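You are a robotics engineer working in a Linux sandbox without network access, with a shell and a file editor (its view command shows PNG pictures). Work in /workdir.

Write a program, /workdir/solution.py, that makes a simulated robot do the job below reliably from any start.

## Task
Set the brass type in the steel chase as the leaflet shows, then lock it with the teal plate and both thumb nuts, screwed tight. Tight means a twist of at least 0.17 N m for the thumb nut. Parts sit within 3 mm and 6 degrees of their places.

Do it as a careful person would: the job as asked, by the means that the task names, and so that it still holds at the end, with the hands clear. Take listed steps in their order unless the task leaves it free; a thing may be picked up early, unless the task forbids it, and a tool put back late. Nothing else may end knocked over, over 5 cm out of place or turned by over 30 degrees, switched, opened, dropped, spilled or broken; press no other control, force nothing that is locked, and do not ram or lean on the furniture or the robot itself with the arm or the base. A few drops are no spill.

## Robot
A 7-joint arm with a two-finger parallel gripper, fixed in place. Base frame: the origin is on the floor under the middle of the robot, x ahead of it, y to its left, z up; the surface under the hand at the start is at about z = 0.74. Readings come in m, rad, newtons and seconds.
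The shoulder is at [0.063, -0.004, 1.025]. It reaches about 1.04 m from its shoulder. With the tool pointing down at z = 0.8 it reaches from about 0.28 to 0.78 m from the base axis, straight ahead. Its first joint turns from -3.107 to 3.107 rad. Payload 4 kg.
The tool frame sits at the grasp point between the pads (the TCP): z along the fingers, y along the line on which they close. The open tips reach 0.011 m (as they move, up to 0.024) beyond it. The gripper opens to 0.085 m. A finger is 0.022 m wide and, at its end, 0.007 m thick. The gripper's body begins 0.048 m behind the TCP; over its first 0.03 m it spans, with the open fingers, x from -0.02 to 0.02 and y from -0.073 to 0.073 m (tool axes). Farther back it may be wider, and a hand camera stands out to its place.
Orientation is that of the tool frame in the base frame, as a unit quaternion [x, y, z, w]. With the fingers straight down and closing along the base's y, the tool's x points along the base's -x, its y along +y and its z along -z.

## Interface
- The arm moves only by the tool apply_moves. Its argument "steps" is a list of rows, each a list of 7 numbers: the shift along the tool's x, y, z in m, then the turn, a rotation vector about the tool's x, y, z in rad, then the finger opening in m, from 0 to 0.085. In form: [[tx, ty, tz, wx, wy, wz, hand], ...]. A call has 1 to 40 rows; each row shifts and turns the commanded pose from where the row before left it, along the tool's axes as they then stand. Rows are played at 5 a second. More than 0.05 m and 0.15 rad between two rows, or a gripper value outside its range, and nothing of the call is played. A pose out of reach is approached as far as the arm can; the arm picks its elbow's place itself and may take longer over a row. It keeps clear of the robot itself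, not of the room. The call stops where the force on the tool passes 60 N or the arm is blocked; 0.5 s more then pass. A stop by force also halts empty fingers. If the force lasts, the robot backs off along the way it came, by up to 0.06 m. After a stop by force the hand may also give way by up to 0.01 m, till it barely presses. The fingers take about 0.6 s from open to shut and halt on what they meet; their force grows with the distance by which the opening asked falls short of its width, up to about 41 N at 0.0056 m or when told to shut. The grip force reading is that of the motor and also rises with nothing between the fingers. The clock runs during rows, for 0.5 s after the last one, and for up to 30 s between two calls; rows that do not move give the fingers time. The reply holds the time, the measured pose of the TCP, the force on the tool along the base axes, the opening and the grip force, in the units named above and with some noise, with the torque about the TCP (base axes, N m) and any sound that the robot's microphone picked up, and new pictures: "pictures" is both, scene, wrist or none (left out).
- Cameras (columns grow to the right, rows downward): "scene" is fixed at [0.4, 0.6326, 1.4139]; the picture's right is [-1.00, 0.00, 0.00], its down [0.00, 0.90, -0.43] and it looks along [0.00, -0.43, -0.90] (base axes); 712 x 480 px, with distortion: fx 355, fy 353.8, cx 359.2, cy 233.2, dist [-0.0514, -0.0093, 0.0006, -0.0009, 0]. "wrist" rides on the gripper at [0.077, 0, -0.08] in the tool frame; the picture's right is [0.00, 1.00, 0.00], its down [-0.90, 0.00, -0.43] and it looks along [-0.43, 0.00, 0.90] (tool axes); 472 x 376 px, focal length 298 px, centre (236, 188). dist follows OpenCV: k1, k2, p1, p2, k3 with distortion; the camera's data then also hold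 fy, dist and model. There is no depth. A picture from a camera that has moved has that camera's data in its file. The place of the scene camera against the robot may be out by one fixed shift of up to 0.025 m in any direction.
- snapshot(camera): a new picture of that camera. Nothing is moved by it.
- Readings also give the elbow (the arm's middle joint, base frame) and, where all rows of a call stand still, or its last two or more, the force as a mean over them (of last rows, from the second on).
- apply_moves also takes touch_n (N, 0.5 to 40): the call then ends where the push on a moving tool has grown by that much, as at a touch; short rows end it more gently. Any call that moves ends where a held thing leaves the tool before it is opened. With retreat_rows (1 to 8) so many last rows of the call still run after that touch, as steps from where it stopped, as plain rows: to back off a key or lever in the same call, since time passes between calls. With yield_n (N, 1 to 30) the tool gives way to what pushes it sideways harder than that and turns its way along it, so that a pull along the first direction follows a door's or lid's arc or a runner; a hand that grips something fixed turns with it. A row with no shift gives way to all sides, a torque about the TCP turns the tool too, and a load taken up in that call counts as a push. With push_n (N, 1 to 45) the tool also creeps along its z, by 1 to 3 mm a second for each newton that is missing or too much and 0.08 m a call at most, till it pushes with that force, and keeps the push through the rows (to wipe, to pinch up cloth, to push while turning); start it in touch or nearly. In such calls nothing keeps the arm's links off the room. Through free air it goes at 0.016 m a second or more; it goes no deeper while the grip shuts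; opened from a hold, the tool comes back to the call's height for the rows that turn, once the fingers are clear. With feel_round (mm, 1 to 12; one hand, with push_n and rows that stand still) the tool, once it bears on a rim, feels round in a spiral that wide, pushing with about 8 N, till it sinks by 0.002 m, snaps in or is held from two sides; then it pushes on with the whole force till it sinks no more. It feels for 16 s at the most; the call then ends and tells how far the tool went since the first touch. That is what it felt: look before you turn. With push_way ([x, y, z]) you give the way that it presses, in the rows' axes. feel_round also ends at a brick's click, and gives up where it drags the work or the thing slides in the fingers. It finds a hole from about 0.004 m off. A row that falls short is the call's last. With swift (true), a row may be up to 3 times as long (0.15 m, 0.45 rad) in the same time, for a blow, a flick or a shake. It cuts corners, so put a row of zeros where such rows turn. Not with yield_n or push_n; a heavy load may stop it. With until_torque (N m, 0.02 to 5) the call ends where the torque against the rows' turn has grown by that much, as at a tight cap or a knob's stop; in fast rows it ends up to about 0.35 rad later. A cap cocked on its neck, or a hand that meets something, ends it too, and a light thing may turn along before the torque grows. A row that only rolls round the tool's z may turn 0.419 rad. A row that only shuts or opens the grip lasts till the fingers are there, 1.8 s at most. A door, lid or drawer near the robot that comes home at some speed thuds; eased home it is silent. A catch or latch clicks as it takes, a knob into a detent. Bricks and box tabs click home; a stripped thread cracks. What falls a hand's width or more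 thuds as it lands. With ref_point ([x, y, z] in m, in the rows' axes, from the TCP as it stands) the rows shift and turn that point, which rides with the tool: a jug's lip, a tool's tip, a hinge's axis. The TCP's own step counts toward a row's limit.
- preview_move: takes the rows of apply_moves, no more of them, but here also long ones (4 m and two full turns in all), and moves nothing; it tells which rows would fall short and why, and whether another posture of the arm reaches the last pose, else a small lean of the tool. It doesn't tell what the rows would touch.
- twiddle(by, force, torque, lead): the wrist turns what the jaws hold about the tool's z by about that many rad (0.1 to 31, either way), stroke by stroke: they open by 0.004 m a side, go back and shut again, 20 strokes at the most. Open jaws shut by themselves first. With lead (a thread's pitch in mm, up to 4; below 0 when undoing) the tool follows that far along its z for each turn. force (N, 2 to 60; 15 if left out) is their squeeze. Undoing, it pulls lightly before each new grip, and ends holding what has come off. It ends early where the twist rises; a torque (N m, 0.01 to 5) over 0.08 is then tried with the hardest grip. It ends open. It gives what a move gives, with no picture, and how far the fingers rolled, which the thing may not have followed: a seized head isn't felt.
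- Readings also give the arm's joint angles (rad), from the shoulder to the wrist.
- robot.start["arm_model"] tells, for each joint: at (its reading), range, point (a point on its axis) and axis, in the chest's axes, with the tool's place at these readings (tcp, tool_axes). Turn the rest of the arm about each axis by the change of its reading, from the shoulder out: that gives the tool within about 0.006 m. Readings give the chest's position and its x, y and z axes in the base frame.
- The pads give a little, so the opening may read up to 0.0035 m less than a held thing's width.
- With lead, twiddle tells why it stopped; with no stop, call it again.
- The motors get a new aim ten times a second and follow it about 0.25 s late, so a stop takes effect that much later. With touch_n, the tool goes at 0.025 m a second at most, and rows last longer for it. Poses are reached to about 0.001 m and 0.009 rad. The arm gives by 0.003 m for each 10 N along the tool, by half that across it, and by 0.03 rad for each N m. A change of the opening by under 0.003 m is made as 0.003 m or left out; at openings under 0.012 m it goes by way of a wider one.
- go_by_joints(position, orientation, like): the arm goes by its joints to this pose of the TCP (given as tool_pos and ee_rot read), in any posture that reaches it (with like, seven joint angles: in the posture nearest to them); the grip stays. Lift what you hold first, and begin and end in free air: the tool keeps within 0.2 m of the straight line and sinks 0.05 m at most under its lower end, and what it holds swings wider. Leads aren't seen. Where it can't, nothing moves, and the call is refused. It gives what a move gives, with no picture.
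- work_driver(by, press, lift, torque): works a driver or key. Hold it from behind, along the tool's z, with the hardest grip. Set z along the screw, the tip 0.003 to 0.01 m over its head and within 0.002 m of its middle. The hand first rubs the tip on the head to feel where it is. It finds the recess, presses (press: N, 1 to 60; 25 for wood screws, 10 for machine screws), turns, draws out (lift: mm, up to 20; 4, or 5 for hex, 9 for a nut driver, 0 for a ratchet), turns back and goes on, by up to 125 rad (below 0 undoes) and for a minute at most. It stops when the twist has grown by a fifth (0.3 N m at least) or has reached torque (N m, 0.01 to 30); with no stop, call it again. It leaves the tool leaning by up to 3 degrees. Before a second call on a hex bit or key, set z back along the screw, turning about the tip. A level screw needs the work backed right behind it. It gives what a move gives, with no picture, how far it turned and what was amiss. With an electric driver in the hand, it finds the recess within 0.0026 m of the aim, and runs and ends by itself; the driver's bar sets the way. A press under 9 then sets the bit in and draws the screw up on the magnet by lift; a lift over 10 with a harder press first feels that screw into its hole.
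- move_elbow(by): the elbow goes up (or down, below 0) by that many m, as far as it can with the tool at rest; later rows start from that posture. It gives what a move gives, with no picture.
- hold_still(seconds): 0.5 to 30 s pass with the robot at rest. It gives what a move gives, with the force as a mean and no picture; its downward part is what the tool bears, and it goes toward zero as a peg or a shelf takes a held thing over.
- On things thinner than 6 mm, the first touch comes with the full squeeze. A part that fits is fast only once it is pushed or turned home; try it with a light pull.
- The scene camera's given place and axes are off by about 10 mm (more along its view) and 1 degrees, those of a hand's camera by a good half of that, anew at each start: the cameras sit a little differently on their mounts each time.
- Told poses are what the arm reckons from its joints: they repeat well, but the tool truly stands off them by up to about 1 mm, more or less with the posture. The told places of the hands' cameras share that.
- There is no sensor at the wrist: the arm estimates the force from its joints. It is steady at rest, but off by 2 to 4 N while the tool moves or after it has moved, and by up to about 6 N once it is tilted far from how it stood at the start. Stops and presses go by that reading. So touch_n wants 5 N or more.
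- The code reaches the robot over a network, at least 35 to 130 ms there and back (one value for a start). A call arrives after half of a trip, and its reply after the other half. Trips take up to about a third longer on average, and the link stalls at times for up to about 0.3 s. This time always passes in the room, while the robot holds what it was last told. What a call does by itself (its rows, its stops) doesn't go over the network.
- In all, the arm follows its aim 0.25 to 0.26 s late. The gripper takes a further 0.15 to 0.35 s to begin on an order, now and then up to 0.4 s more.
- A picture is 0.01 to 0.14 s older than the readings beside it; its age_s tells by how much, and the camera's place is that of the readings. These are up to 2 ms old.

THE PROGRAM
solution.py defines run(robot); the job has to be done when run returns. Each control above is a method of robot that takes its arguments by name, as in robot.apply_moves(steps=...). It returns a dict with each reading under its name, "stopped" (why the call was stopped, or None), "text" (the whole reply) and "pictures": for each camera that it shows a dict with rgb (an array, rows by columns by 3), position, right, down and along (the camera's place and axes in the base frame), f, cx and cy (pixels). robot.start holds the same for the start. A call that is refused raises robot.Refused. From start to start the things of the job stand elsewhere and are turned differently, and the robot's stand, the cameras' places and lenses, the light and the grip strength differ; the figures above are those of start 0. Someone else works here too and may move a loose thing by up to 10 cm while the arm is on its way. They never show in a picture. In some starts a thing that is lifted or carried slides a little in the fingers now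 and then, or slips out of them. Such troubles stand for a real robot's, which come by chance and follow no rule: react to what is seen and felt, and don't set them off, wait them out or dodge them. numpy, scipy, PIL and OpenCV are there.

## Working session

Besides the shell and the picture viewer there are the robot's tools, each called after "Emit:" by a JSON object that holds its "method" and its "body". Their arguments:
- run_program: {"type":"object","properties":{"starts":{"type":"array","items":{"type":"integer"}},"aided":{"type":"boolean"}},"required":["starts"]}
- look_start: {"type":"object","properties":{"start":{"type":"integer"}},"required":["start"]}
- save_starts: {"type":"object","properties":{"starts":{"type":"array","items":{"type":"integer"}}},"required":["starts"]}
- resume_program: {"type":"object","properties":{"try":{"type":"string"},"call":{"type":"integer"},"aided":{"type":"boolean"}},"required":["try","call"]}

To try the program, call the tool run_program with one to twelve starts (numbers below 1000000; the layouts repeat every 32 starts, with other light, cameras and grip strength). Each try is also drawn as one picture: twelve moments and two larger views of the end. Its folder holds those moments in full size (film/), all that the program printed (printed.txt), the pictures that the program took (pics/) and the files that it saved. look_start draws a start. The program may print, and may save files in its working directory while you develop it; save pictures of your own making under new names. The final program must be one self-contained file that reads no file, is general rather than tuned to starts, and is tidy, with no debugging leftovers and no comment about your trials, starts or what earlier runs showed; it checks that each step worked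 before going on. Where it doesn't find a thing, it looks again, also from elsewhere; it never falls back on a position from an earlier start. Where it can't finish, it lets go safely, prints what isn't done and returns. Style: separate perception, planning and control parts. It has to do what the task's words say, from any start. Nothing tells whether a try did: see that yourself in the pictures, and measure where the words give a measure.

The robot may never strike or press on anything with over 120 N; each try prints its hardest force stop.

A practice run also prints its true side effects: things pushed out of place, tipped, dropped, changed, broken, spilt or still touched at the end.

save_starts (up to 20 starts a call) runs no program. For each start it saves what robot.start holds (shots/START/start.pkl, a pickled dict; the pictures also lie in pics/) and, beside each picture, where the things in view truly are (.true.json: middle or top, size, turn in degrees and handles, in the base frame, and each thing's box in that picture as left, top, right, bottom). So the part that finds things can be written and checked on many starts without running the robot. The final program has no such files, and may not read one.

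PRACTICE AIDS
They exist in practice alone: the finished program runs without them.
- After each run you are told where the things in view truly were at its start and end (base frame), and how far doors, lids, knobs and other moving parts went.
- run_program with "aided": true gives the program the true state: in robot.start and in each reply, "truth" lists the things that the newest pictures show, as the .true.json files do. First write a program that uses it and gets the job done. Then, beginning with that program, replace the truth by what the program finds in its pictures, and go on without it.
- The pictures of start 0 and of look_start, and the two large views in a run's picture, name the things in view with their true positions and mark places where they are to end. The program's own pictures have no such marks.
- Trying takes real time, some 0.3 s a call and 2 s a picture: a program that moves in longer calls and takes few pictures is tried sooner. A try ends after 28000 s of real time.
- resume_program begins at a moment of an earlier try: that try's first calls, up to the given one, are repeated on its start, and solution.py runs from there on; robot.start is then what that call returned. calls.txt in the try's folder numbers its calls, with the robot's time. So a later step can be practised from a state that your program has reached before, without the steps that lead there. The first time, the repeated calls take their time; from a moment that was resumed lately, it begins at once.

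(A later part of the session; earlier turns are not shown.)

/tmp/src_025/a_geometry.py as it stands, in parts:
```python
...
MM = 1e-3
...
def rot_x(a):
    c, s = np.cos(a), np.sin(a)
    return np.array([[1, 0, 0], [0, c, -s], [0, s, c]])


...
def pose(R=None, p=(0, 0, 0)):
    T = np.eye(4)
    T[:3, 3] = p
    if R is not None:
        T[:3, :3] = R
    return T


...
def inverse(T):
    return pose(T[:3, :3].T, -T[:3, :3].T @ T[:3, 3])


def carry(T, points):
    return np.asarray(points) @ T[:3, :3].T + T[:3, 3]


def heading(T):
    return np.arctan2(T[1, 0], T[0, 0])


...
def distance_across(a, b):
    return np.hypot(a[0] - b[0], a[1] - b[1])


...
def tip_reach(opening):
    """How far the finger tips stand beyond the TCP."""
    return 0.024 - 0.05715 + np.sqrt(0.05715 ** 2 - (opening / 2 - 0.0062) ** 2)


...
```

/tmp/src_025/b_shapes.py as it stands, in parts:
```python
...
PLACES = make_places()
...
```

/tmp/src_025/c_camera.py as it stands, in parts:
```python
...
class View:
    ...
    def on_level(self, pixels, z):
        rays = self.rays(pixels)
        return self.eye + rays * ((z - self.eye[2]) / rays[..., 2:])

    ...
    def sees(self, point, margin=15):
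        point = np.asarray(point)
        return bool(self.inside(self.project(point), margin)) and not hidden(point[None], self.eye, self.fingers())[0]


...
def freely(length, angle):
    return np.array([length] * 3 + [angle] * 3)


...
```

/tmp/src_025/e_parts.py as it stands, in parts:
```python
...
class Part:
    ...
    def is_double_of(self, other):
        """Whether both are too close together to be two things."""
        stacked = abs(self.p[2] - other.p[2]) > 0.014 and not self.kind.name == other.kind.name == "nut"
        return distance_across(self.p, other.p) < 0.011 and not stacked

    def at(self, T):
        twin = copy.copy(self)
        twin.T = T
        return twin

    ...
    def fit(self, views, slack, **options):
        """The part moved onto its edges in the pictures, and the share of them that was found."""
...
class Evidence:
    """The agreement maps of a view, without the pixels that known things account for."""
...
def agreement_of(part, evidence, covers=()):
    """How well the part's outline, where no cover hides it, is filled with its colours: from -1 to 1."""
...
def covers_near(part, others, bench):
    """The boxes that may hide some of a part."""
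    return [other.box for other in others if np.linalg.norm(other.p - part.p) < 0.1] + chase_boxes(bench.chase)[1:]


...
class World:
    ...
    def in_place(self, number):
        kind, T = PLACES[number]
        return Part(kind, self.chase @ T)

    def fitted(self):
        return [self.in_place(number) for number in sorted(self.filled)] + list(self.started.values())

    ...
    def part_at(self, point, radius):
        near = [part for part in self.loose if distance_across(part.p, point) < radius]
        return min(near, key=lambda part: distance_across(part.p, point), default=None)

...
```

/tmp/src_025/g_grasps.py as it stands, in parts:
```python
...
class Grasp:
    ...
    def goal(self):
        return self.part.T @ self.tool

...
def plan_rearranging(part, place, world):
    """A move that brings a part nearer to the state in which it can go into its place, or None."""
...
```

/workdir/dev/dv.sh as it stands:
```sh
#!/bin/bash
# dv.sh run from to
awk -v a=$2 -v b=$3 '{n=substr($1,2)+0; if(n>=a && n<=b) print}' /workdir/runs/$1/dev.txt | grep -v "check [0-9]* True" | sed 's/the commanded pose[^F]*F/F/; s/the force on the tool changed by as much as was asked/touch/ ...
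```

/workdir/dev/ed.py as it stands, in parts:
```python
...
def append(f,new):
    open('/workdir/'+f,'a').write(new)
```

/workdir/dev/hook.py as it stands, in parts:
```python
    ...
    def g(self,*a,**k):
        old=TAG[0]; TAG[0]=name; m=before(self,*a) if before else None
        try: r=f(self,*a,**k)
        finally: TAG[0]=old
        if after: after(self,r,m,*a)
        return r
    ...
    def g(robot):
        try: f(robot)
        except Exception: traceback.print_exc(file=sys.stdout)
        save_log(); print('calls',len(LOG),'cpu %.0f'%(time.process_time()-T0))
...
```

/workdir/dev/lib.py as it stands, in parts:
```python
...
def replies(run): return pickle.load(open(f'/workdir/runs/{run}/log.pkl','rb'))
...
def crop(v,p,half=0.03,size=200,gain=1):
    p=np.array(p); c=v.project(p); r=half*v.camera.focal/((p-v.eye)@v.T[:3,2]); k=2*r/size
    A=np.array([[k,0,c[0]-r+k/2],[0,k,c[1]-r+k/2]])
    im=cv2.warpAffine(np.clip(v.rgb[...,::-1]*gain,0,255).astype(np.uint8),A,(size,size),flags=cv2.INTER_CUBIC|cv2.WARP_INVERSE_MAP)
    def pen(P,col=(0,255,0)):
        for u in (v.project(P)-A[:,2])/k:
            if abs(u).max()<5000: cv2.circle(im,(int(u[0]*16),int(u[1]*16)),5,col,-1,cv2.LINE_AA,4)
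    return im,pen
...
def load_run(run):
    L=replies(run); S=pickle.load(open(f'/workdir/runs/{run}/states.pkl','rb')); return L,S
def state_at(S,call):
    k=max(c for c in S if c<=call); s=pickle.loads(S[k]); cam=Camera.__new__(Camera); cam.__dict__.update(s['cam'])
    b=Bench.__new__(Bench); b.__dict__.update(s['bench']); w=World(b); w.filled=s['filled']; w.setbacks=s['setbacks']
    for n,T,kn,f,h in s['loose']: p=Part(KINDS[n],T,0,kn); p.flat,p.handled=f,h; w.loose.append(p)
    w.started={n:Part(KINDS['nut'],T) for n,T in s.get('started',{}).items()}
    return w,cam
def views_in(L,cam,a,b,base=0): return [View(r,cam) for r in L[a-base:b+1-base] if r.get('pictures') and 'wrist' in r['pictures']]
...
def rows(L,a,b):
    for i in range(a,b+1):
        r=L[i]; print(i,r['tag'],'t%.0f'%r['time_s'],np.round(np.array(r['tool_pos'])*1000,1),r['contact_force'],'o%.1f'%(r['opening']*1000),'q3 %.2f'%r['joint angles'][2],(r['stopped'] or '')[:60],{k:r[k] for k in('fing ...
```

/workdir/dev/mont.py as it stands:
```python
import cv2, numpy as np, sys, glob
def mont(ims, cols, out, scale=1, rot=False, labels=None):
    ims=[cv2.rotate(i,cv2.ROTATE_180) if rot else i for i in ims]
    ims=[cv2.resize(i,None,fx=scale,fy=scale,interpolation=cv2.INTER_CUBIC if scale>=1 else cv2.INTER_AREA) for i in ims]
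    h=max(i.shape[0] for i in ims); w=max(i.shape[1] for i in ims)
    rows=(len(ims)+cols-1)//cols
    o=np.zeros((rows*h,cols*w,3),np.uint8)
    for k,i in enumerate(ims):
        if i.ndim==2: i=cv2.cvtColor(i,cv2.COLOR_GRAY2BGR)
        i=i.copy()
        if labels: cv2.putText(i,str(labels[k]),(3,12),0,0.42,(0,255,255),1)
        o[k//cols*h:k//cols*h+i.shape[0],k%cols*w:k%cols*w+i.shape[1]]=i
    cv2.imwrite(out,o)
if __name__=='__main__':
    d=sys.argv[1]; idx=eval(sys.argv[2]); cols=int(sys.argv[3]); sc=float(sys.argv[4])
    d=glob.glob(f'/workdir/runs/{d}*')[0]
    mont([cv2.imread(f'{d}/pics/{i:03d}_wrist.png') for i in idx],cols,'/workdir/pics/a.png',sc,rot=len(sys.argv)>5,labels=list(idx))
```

```bash
cd /workdir/dev; cat > t74.py <<'E'
from lib import *
for run in ('027_start54','027_start55','027_start56','027_start53','027_start59'):
    L=replies(run); T=[r['truth'] for r in L if r.get('truth')]
    last={}
    for tr in T[-12:]:
        for t in tr: last[(t['name'],tuple(np.round(t['centre'],2)))]=t
    print(run)
    for t in last.values():
        if t['tilt']>3 or abs(abs(t['yaw'])-90)>3 and t['centre'][2]>.76: print('  ',t)
E
python3 t74.py; ./dv.sh 027_start53 0 2000 140 | grep -n "" | sed -n '/place 11/,$p' | cut -d: -f2- | head -40
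```

```text
027_start54
   {'name': 'spacer block', 'centre': [0.562, 0.196, 0.762], 'size': [0.014, 0.02, 0.02], 'yaw': 90.0, 'tilt': 180, 'foot_top_z': [0.752, 0.772]}
   {'name': 'spacer block', 'centre': [0.601, 0.087, 0.765], 'size': [0.014, 0.02, 0.02], 'yaw': 90.0, 'tilt': 29, 'foot_top_z': [0.752, 0.779]}
   {'name': 'spacer block', 'centre': [0.562, 0.087, 0.762], 'size': [0.014, 0.02, 0.02], 'yaw': -91.0, 'tilt': 180, 'foot_top_z': [0.752, 0.772]}
027_start55
   {'name': 'spacer block', 'centre': [0.511, 0.146, 0.765], 'size': [0.014, 0.02, 0.02], 'yaw': -90.0, 'tilt': 59, 'foot_top_z': [0.752, 0.779]}
027_start56
   {'name': 'spacer block', 'centre': [0.602, 0.196, 0.765], 'size': [0.014, 0.02, 0.02], 'yaw': 90.0, 'tilt': 27, 'foot_top_z': [0.752, 0.779]}
027_start53
   {'name': 'spacer block', 'centre': [0.521, 0.119, 0.762], 'size': [0.014, 0.02, 0.02], 'yaw': -2.0, 'tilt': 90, 'foot_top_z': [0.752, 0.772]}
   {'name': 'letter y die', 'centre': [0.561, 0.12, 0.766], 'size': [0.019, 0.02, 0.023], 'yaw': -91.0, 'tilt': 127, 'foot_top_z': [0.751, 0.781]}
   {'name': 'spacer block', 'centre': [0.562, 0.196, 0.762], 'size': [0.014, 0.02, 0.02], 'yaw': -90.0, 'tilt': 180, 'foot_top_z': [0.752, 0.772]}
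027_start59
   {'name': 'spacer block', 'centre': [0.564, 0.109, 0.762], 'size': [0.014, 0.02, 0.02], 'yaw': -79.0, 'tilt': 180, 'foot_top_z': [0.752, 0.772]}
   {'name': 'leaf die', 'centre': [0.563, 0.125, 0.764], 'size': [0.018, 0.02, 0.023], 'yaw': -79.0, 'tilt': 0, 'foot_top_z': [0.752, 0.775]}
   {'name': 'star die', 'centre': [0.536, 0.108, 0.761], 'size': [0.018, 0.02, 0.023], 'yaw': -118.0, 'tilt': 90, 'foot_top_z': [0.752, 0.77]}
#574 == place 11 Y cpu 134
#580 examine Y@[550 409 757] t0f -> Y@[550 409 757] t0f d [ 0. -0.3 0. ]
#582 hover [ 0.6 -0.3 0. ] [0. 0. 0.1] lean 0 spare 12
#586 took w20.0 [-0.2 0. -0.4] [ 0. 0.1 -0. ] F [-0.6 -1.4 -0.3]
#587 FORCED DROP 2
#589 MISHAP the Y slipped out of the fingers
#589 search [562.5 116.5 822.9]
#598 found ['K?@[559 121 765] t142', 'spacer@[521 119 762] t90f']
#598 == place 11 Y cpu 144
#605 examine Y@[562 122 763] t0 -> K?@[559 121 765] t139 d [-3.3 -0.9 2.2]
#605 == place 11 Y cpu 148
#614 examine K?@[559 121 765] t139 -> K?@[559 121 765] t140 d [-0.2 0.2 -0.2]
#617 hover [0. 0. 0.] [0. 0. 0.] lean 1 spare 10
#620 MISHAP the fingers did not shut on the K
#620 search [558.9 121.2 765.1]
#630 found ['K?@[559 121 765] t146', 'spacer@[522 119 762] t90f']
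#630 == place 11 Y cpu 163
#639 examine K?@[559 121 765] t146 -> K?@[559 121 765] t144 d [-0.1 0.2 0.5]
#641 hover [0. 0. 0.] [0. 0. 0.] lean 1 spare 10
#644 MISHAP the fingers did not shut on the K
#644 search [559.3 121.4 765.1]
#653 found ['spacer@[522 119 762] t90f']
#653 == place 11 Y cpu 185
#653 sweep
#696 == place 11 Y cpu 215
#705 examine K?@[560 121 764] t146 -> K?@[560 122 765] t145 d [-0.1 0.1 0.5]
#707 hover [0. 0. 0.] [0. 0. 0.] lean 1 spare 10
#710 MISHAP the fingers did not shut on the K
#710 search [559.9 121.6 764.8]
#720 found ['spacer@[522 119 762] t90f']
#720 == place 11 Y cpu 230
#720 sweep
#760 == place 11 Y cpu 248
#768 examine K?@[560 121 765] t140 -> T?@[558 121 767] t140 d [-1.7 0. 2.1]
#770 hover [0. 0. 0.] [0. 0. 0.] lean 21 spare 10
#773 MISHAP the fingers did not shut on the T
#773 search [558.5 121.3 766.6]
#783 found ['spacer@[522 119 762] t90f', 'K?@[560 121 764] t146']
#783 == place 11 Y cpu 260
#793 examine K?@[560 121 764] t146 -> K?@[560 121 765] t144 d [-0.1 0.1 0.5]
```

```bash
cd /workdir/dev; ./dv.sh 027_start54 0 2000 130 | grep -A7 "place 6 " | grep -A7 -B1 "FORCED\|MISHAP" | head -24; grep -n "MISHAP the spacer slipped" -A2 ../runs/027_start5[456]/dev.txt | cut -c1-120 | grep -v check; cat > t75.py <<'E'
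from lib import *
import re
ims=[]
def first_bad(run,nm):
    L,S=load_run(run)
    end=[t for r in L[-40:] for t in r.get('truth') or [] if nm in t['name'] and 10<t['tilt']%90<80][-1]
    for i,r in enumerate(L):
        for t in r.get('truth') or []:
            if nm in t['name'] and 10<t['tilt']%90<80 and np.linalg.norm(np.array(t['centre'])-end['centre'])<.003: return L,S,i,t
for run,nm in (('027_start54','spacer'),('027_start55','spacer'),('027_start56','spacer'),('027_start53','y die')):
    L,S,i,t=first_bad(run,nm); k=min(c for c in S if c>i); w,cam=state_at(S,k); V=views_in(L,cam,i,k); print(run,i,k,t,len(V),carry(inverse(w.chase),np.array(t['centre'])))
    ims.append(np.hstack(([crop(v,t['centre'],.03,220,1.3)[0] for v in V]+[np.zeros((220,220,3),np.uint8)]*4)[:4]))
cv2.imwrite('/tmp/v.png',np.vstack([np.hstack(ims[:2]),np.hstack(ims[2:])]))
E
python3 t75.py
```

```text
#452 took w20.0 [ 0.6 0. -0.3] [-0. -0.3 -0. ] F [ 1.8 1.2 -0.7]
#453 FORCED DROP 0
#455 MISHAP the spacer slipped out of the fingers
#455 search [600.6 81.3 823.2]
#465 found []
--
#835 == place 6 spacer cpu 183
#841 examine spacer@[600 88 762] t0 -> None d 
#841 == place 13 spacer cpu 184
#849 examine spacer@[562 88 762] t0 -> None d 
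--
#1057 took w54.1 [-0. -0.2 -0.3] [ 0.1 -0. -0. ] F [ 1.9 -0.6 -1.3]
#1057 FORCED DROP 4
#1059 MISHAP the plate slipped out of the fingers
--
#1068 == place 6 spacer cpu 207
#1075 check 6 False [1. 0.6 2.2] [-0.2 -0.3 0.1]
#1075 examine spacer@[600 89 762] t0 -> spacer@[601 88 764] t31 d [ 0.6 -0.8 2.8]
#1075 == place 6 spacer cpu 209
#1082 examine spacer@[601 88 764] t31 -> None d 
#1082 == place 17 plate cpu 209
../runs/027_start54/dev.txt:9:#89  MISHAP the spacer slipped out of the fingers
../runs/027_start54/dev.txt-10-#89  search [599.9 189.5 824.3]
../runs/027_start54/dev.txt-11-#99   found ['H@[468 221 751] t0f', 'spacer@[561 120 761] t59']
--
../runs/027_start54/dev.txt:131:#455  MISHAP the spacer slipped out of the fingers
../runs/027_start54/dev.txt-132-#455  search [600.6  81.3 823.2]
--
../runs/027_start54/dev.txt:146:#484  MISHAP the spacer slipped out of the fingers
../runs/027_start54/dev.txt-147-#484  search [562.  189.7 822.5]
--
../runs/027_start54/dev.txt:274:#826  MISHAP the spacer slipped out of the fingers
../runs/027_start54/dev.txt-275-#826  search [561.   81.7 822.3]
--
../runs/027_start55/dev.txt:67:#281  MISHAP the spacer slipped out of the fingers
../runs/027_start55/dev.txt-68-#281  search [512.1 138.1 822.7]
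--
../runs/027_start55/dev.txt:211:#597  MISHAP the spacer slipped out of the fingers
../runs/027_start55/dev.txt-212-#597  search [510.3  29.3 822.4]
--
../runs/027_start56/dev.txt:9:#88  MISHAP the spacer slipped out of the fingers
../runs/027_start56/dev.txt-10-#88  search [600.4 188.  822.3]
--
../runs/027_start56/dev.txt:349:#880  MISHAP the spacer slipped out of the fingers
../runs/027_start56/dev.txt-350-#880  search [561.7  78.  820.1]
027_start54 454 465 {'name': 'spacer block', 'centre': [0.599, 0.087, 0.765], 'size': [0.014, 0.02, 0.02], 'yaw': 90.0, 'tilt': 58, 'foot_top_z': [0.752, 0.779]} 4 [0.117 0.036 0.013]
027_start55 280 290 {'name': 'spacer block', 'centre': [0.512, 0.144, 0.766], 'size': [0.014, 0.02, 0.02], 'yaw': -81.0, 'tilt': 54, 'foot_top_z': [0.752, 0.78]} 4 [0.009 0.001 0.015]
027_start56 170 184 {'name': 'spacer block', 'centre': [0.601, 0.194, 0.765], 'size': [0.014, 0.02, 0.02], 'yaw': 89.0, 'tilt': 30, 'foot_top_z': [0.751, 0.779]} 4 [0.009 0.039 0.014]
027_start53 588 598 {'name': 'letter y die', 'centre': [0.561, 0.121, 0.766], 'size': [0.019, 0.02, 0.023], 'yaw': -91.0, 'tilt': 131, 'foot_top_z': [0.75, 0.781]} 4 [ 0.083 -0.001  0.014]
```

View /tmp/v.png

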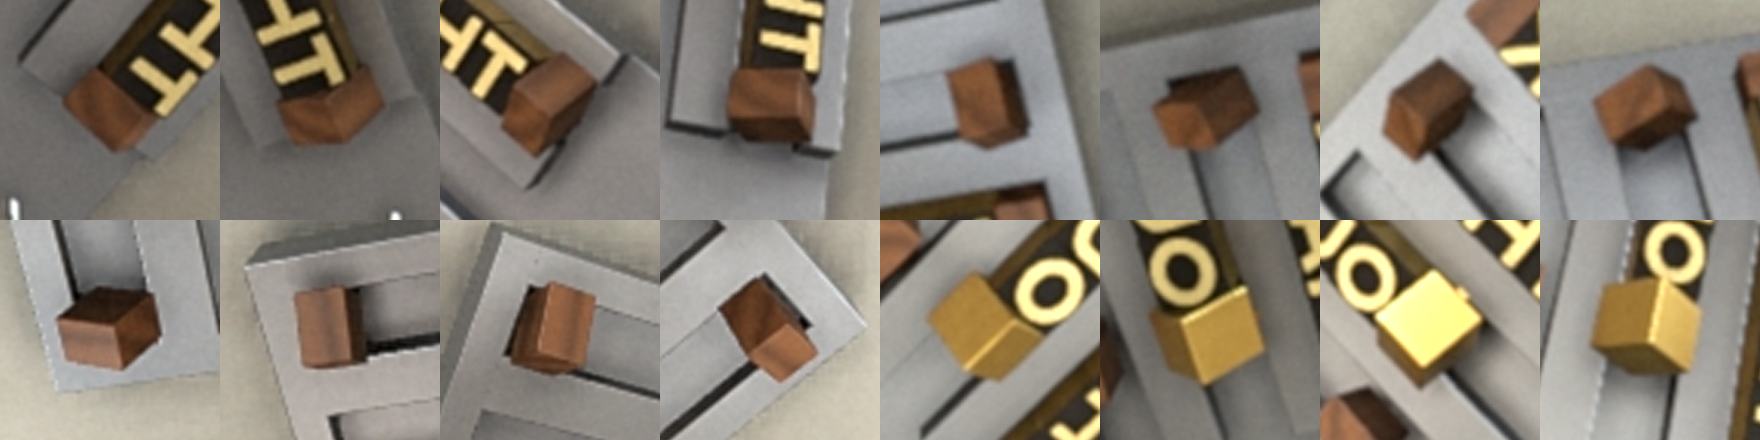

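```bash
cd /workdir/dev; cat > t76.py <<'E'
from lib import *
L,S=load_run('027_start53')
for k in (605,630,696,760,783):
    w,cam=state_at(S,k); P=w.part_at(np.array([.56,.121,0]),.012)
    if P is None: continue
    m=plan_rearranging(P,PLACES[11][1],w); g=m[0]
    print(k,P.kind.name,(inverse(w.chase)@P.T)[:3].round(2).tolist(),'close',g.goal[:3,1],'tips z',(g.goal[2,3]-tip_reach(.02)).round(4),g.width,g.excess,g.spare)
rows(L,617,620); rows(L,642,644); rows(L,771,773)
L,S=load_run('027_start59'); ks=sorted(S); k=ks[-1]; w,cam=state_at(S,k); V=views_in(L,cam,ks[-2],k)
for p in w.loose: print(p.kind.name,p.known,p.flat,carry(inverse(w.chase),p.p),np.degrees(p.tilt).round(),np.degrees(heading(inverse(w.chase)@p.T)).round())
print(w.filled)
cv2.imwrite('/tmp/v.png',np.hstack([crop(v,(.555,.12,.76),.06,330,1.3)[0] for v in V[:4]]))
E
python3 t76.py; ./dv.sh 027_start59 0 2000 130 | sed -n '/MISHAP the leaf slipped/,$p' | grep -v "hover\|took\|bring\|== place" | head -24
```

```text
605 K [[-1.0, 0.03, -0.02, 0.08], [0.03, 0.76, -0.65, -0.0], [-0.0, -0.65, -0.76, 0.01]] close [-0.999  0.037 -0.   ] tips z 0.7693 0.02 0.010197716235324582 0.01
630 K [[1.0, 0.0, 0.0, 0.08], [0.01, -0.82, -0.57, -0.0], [0.0, 0.57, -0.82, 0.01]] close [ 1.     0.006 -0.   ] tips z 0.7686 0.02 0.009518395870771534 0.01
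696 K [[-1.0, 0.0, -0.02, 0.08], [0.02, 0.83, -0.56, -0.0], [0.02, -0.56, -0.83, 0.01]] close [-1.     0.001 -0.   ] tips z 0.7682 0.02 0.009682271270421677 0.01
760 K [[-1.0, 0.01, 0.04, 0.08], [-0.02, 0.76, -0.65, -0.0], [-0.04, -0.65, -0.76, 0.01]] close [-1.     0.016 -0.   ] tips z 0.7687 0.02 0.010755331200227161 0.01
783 K [[1.0, 0.0, -0.01, 0.08], [-0.0, -0.83, -0.56, -0.0], [-0.01, 0.56, -0.83, 0.01]] close [-1.    -0.001 -0.   ] tips z 0.7684 0.02 0.009494220642540175 0.01
617 hover_over t1228 [559.5 116.3 813.1] [-1.0, -0.2, 0.4] o40.8 q3 0.37  
618 take t1230 [558.6 116.2 792.4] [-1.9, -0.8, -0.2] o40.8 q3 0.35  
619 take t1232 [560.4 115.9 797.6] [-1.6, -1.1, 8.1] o12.5 q3 0.36  
620 take t1234 [560.4 116.  797.2] [-0.7, 0.1, 0.1] o40.8 q3 0.36  
642 take t1292 [559.  116.4 792.7] [-1.4, -1.2, 1.4] o40.0 q3 -0.04  
643 take t1295 [560.  116.5 800.7] [-5.1, -1.1, 14.9] o5.5 q3 -0.04  
644 take t1297 [560.4 116.2 800. ] [-1.5, -0.9, 1.0] o40.0 q3 -0.04  
771 take t1578 [558.5 123.  793.4] [-0.8, -0.4, -0.5] o37.5 q3 -0.05  
772 take t1580 [560.5 123.7 800.8] [-2.0, 0.0, 11.5] o9.5 q3 -0.05  
773 take t1582 [560.3 123.9 803.2] [-0.3, -0.7, -1.7] o37.2 q3 -0.06  
plate True True [ 0.429 -0.076 -0.001] 0.0 -167.0
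nut True False [ 0.427  0.106 -0.004] 12.0 88.0
nut True False [ 0.474  0.018 -0.001] 35.0 90.0
border True True [ 0.251  0.146 -0.001] 0.0 -176.0
T False True [ 0.145 -0.026  0.008] 90.0 -142.0
spacer True True [0.144 0.002 0.01 ] 0.0 -170.0
heart True True [0.129 0.001 0.012] 0.0 6.0
{0, 1, 2, 3, 4, 5, 6, 7, 8, 9, 10, 11, 14}
#665 MISHAP the leaf slipped out of the fingers
#665 search [562.2 147.5 823.4]
#674 found ['T?@[524 158 759] t90f', 'spacer@[508 41 749] t90f']
#681 examine leaf@[562 154 763] t0 -> None d 
#690 examine T?@[524 157 759] t90f -> heart@[525 157 759] t90f d [ 0.1 -0.1 -0.2]
#697 examine heart@[525 157 759] t90f -> T?@[525 157 759] t90f d [-0. 0.1 0.2]
#706 let go F [-0.5 0.8 3.9] p [439.9 372.2 773.1]
#708 put T?@[436 371 747] t90f lean 0
#717 examine T?@[436 371 747] t90f -> leaf@[436 371 748] t90f d [0.3 0. 0.7]
#727 let go F [-0.4 1.8 5. ] p [426.4 388.1 764. ]
#729 put leaf@[436 371 751] t0f lean 58
#738 examine leaf@[436 371 751] t0f -> leaf@[435 373 751] t0f d [-0.9 1.7 0. ]
#754 let go F [1.2 0.6 1.8] p [561.7 149.8 786.7]
#764 examine spacer@[508 41 749] t90f -> spacer@[508 41 749] t0f d [-0.1 -0.5 0. ]
#771 FORCED DROP 1
#773 MISHAP the spacer slipped out of the fingers
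#773 search [561.3 128.8 820.6]
#783 found ['spacer@[550 115 761] t90f', 'border@[589 7 757] t0f']
#791 examine spacer@[562 138 761] t0 -> None d 
#798 examine spacer@[550 115 761] t0f -> spacer@[551 115 761] t90f d [ 0.3 -0.1 0. ]
#807 let go F [-0.6 4.1 3.5] p [610.1 -79.7 770.5]
#809 put spacer@[604 -97 755] t0f lean 57
#816 examine spacer@[604 -97 755] t0f -> spacer@[604 -96 755] t0f d [0.5 1.2 0. ]
#831 let go F [-0.3 0.1 3. ] p [561.5 132.5 785.6]
```

View /tmp/v.png

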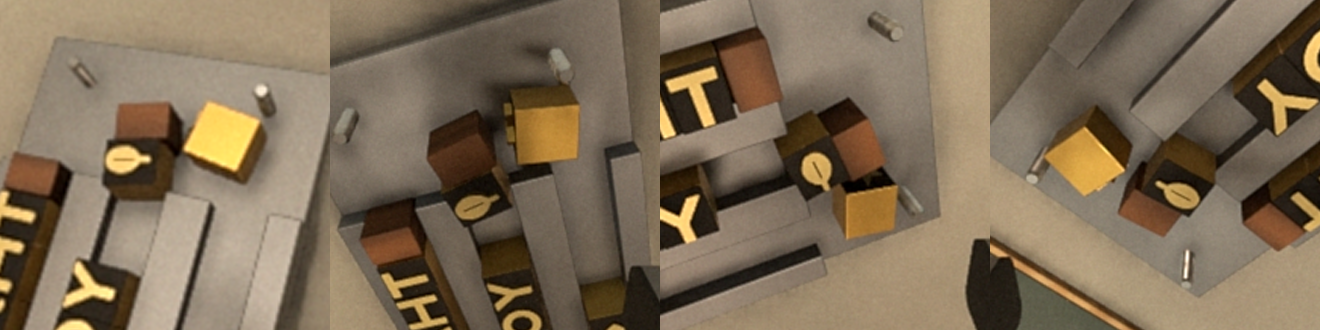

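```bash
cd /workdir/dev; cat > t77.py <<'E'
from lib import *
def supports(spacer,views,bench,others,slack):
    evidence, covers = [Evidence(view, bench) for view in views], covers_near(spacer, others, bench)
    def support(guess):
        seen, share = guess.fit(views, slack, covers=covers, reaches=(6, 4, 3, 2))
        return share,agreement_of(seen, evidence, covers)
    G=[np.eye(4)]+[pose(rot_x(a),(1*MM,0,3.5*MM)) for a in (-.5,.5,np.pi/4)]
    return np.array([support(spacer.at(spacer.T@g)) for g in G])
res=[]
for run in sys.argv[1:]:
    L,S=load_run(run); ks=sorted(S)
    groups=[];cur=[]
    for i,r in enumerate(L):
        if r['tag'] in('examine','search'): cur.append(i)
        elif r['tag']!='raise_elbow' and cur: groups.append(cur); cur=[]
        if i in S and cur: groups.append(cur); cur=[]
    for g in groups:
        if g[0]<ks[0]: continue
        w,cam=state_at(S,g[0]); V=views_in(L,cam,g[0],g[-1])
        for n in (0,6,7,13):
            home=w.in_place(n); seeing=[v for v in V if v.sees(home.p)]
            if len(seeing)<2 or np.mean([distance_across(v.on_level(cam.centre,.76),home.p) for v in V])>.13: continue
            tr=[t for v in g for t in L[v].get('truth') or [] if 'spacer' in t['name'] and distance_across(t['centre'],home.p)<.004]
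            if not tr: continue
            t=tr[-1]; others=[p for p in w.fitted() if not p.is_double_of(home)]
            s=supports(home,seeing,w.bench,others,freely(MM,.015)); tot=s.sum(1)
            res.append((min(t['tilt']%90,90-t['tilt']%90),tot[1:].max()-tot[0],run[-7:],g[0],n,len(seeing),s[0].round(2),s[1+tot[1:].argmax()].round(2)))
ok=[r for r in res if r[0]<8]; bad=[r for r in res if r[0]>=8]
print(len(ok),len(bad)); 
for r in sorted(ok,key=lambda r:-r[1])[:5]: print('ok ',r)
for r in sorted(bad,key=lambda r:r[1])[:10]: print('bad',r)
print(np.percentile([r[1] for r in ok],(5,50,95)),np.percentile([r[1] for r in bad],(5,50,95)) if bad else '')
E
(python3 t77.py 027_start54 027_start55 027_start58 > /tmp/o1.txt &  python3 t77.py 027_start56 027_start63 027_start59 > /tmp/o2.txt; wait); cat /tmp/o1.txt /tmp/o2.txt | sed 's/np.float64//g; s/array//g'
```

```text
187 45
ok  (0, (-0.13247737738214016), 'start55', 823, 6, 3, ([0.63, 0.08]), ([0.53, 0.05]))
ok  (0, (-0.13395097213403262), 'start55', 823, 13, 3, ([0.59, 0.08]), ([0.5 , 0.03]))
ok  (0, (-0.18323049845451167), 'start54', 935, 7, 4, ([0.62, 0.78]), ([0.62, 0.58]))
ok  (0, (-0.18456393598478993), 'start55', 807, 13, 4, ([0.6 , 0.16]), ([0.52, 0.06]))
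ok  (0, (-0.2183816390095401), 'start55', 830, 13, 3, ([0.7 , 0.37]), ([0.52, 0.33]))
bad (33, (0.001834453288356519), 'start55', 516, 7, 3, ([0.56, 0.81]), ([0.59, 0.79]))
bad (33, (0.15692666928434051), 'start55', 410, 7, 4, ([0.5 , 0.78]), ([0.74, 0.7 ]))
bad (33, (0.17783313126606992), 'start55', 449, 7, 3, ([0.51, 0.75]), ([0.68, 0.75]))
bad (36, (0.1935821471086856), 'start55', 283, 7, 4, ([0.38, 0.64]), ([0.57, 0.65]))
bad (33, (0.1983808110240517), 'start55', 507, 7, 4, ([0.48, 0.73]), ([0.73, 0.69]))
bad (32, (0.2003183185468569), 'start55', 762, 7, 4, ([0.57, 0.78]), ([0.88, 0.67]))
bad (31, (0.2157226899241449), 'start54', 1141, 6, 4, ([0.56, 0.75]), ([0.86, 0.67]))
bad (33, (0.2223068359638085), 'start55', 599, 7, 4, ([0.51, 0.75]), ([0.79, 0.69]))
bad (33, (0.22854037638121127), 'start55', 440, 7, 4, ([0.47, 0.73]), ([0.74, 0.68]))
bad (32, (0.24429184068479293), 'start55', 629, 7, 3, ([0.55, 0.77]), ([0.9 , 0.66]))
[-0.695 -0.457 -0.26 ] [0.181 0.312 0.445]
249 50
ok  (0, (-0.18446632940072494), 'start63', 916, 0, 3, ([0.64, 0.71]), ([0.62, 0.55]))
ok  (0, (-0.18487305400446186), 'start56', 950, 6, 2, ([0.81, 0.87]), ([0.62, 0.87]))
ok  (0, (-0.23598153828015556), 'start59', 992, 6, 4, ([0.69, 0.78]), ([0.59, 0.65]))
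ok  (0, (-0.24961991874910117), 'start63', 1165, 6, 4, ([0.66, 0.52]), ([0.47, 0.46]))
ok  (0, (-0.25068000671541313), 'start63', 1153, 6, 3, ([0.79, 0.51]), ([0.57, 0.49]))
bad (33, (-0.12973085290454045), 'start63', 466, 7, 2, ([0.49, 0.71]), ([0.54, 0.53]))
bad (33, (-0.10167116140463572), 'start63', 430, 7, 4, ([0.41, 0.77]), ([0.42, 0.66]))
bad (33, (-0.016465531982799764), 'start63', 440, 7, 3, ([0.46, 0.68]), ([0.48, 0.64]))
bad (29, (0.15547762165300538), 'start56', 1020, 0, 2, ([0.59, 0.69]), ([0.72, 0.72]))
bad (29, (0.19949190613230128), 'start56', 242, 0, 3, ([0.57, 0.7 ]), ([0.83, 0.63]))
bad (28, (0.26294189294491566), 'start63', 525, 7, 3, ([0.68, 0.73]), ([0.85, 0.82]))
bad (29, (0.285605508638318), 'start56', 1180, 0, 4, ([0.64, 0.61]), ([0.95, 0.59]))
bad (29, (0.2927833535936677), 'start56', 1104, 0, 4, ([0.56, 0.74]), ([0.93, 0.67]))
bad (29, (0.3213997614131274), 'start56', 1154, 0, 4, ([0.55, 0.76]), ([0.94, 0.69]))
bad (29, (0.3321074752087654), 'start56', 1190, 0, 3, ([0.55, 0.59]), ([0.85, 0.63]))
[-0.697 -0.501 -0.318] [0.061 0.388 0.547]
```

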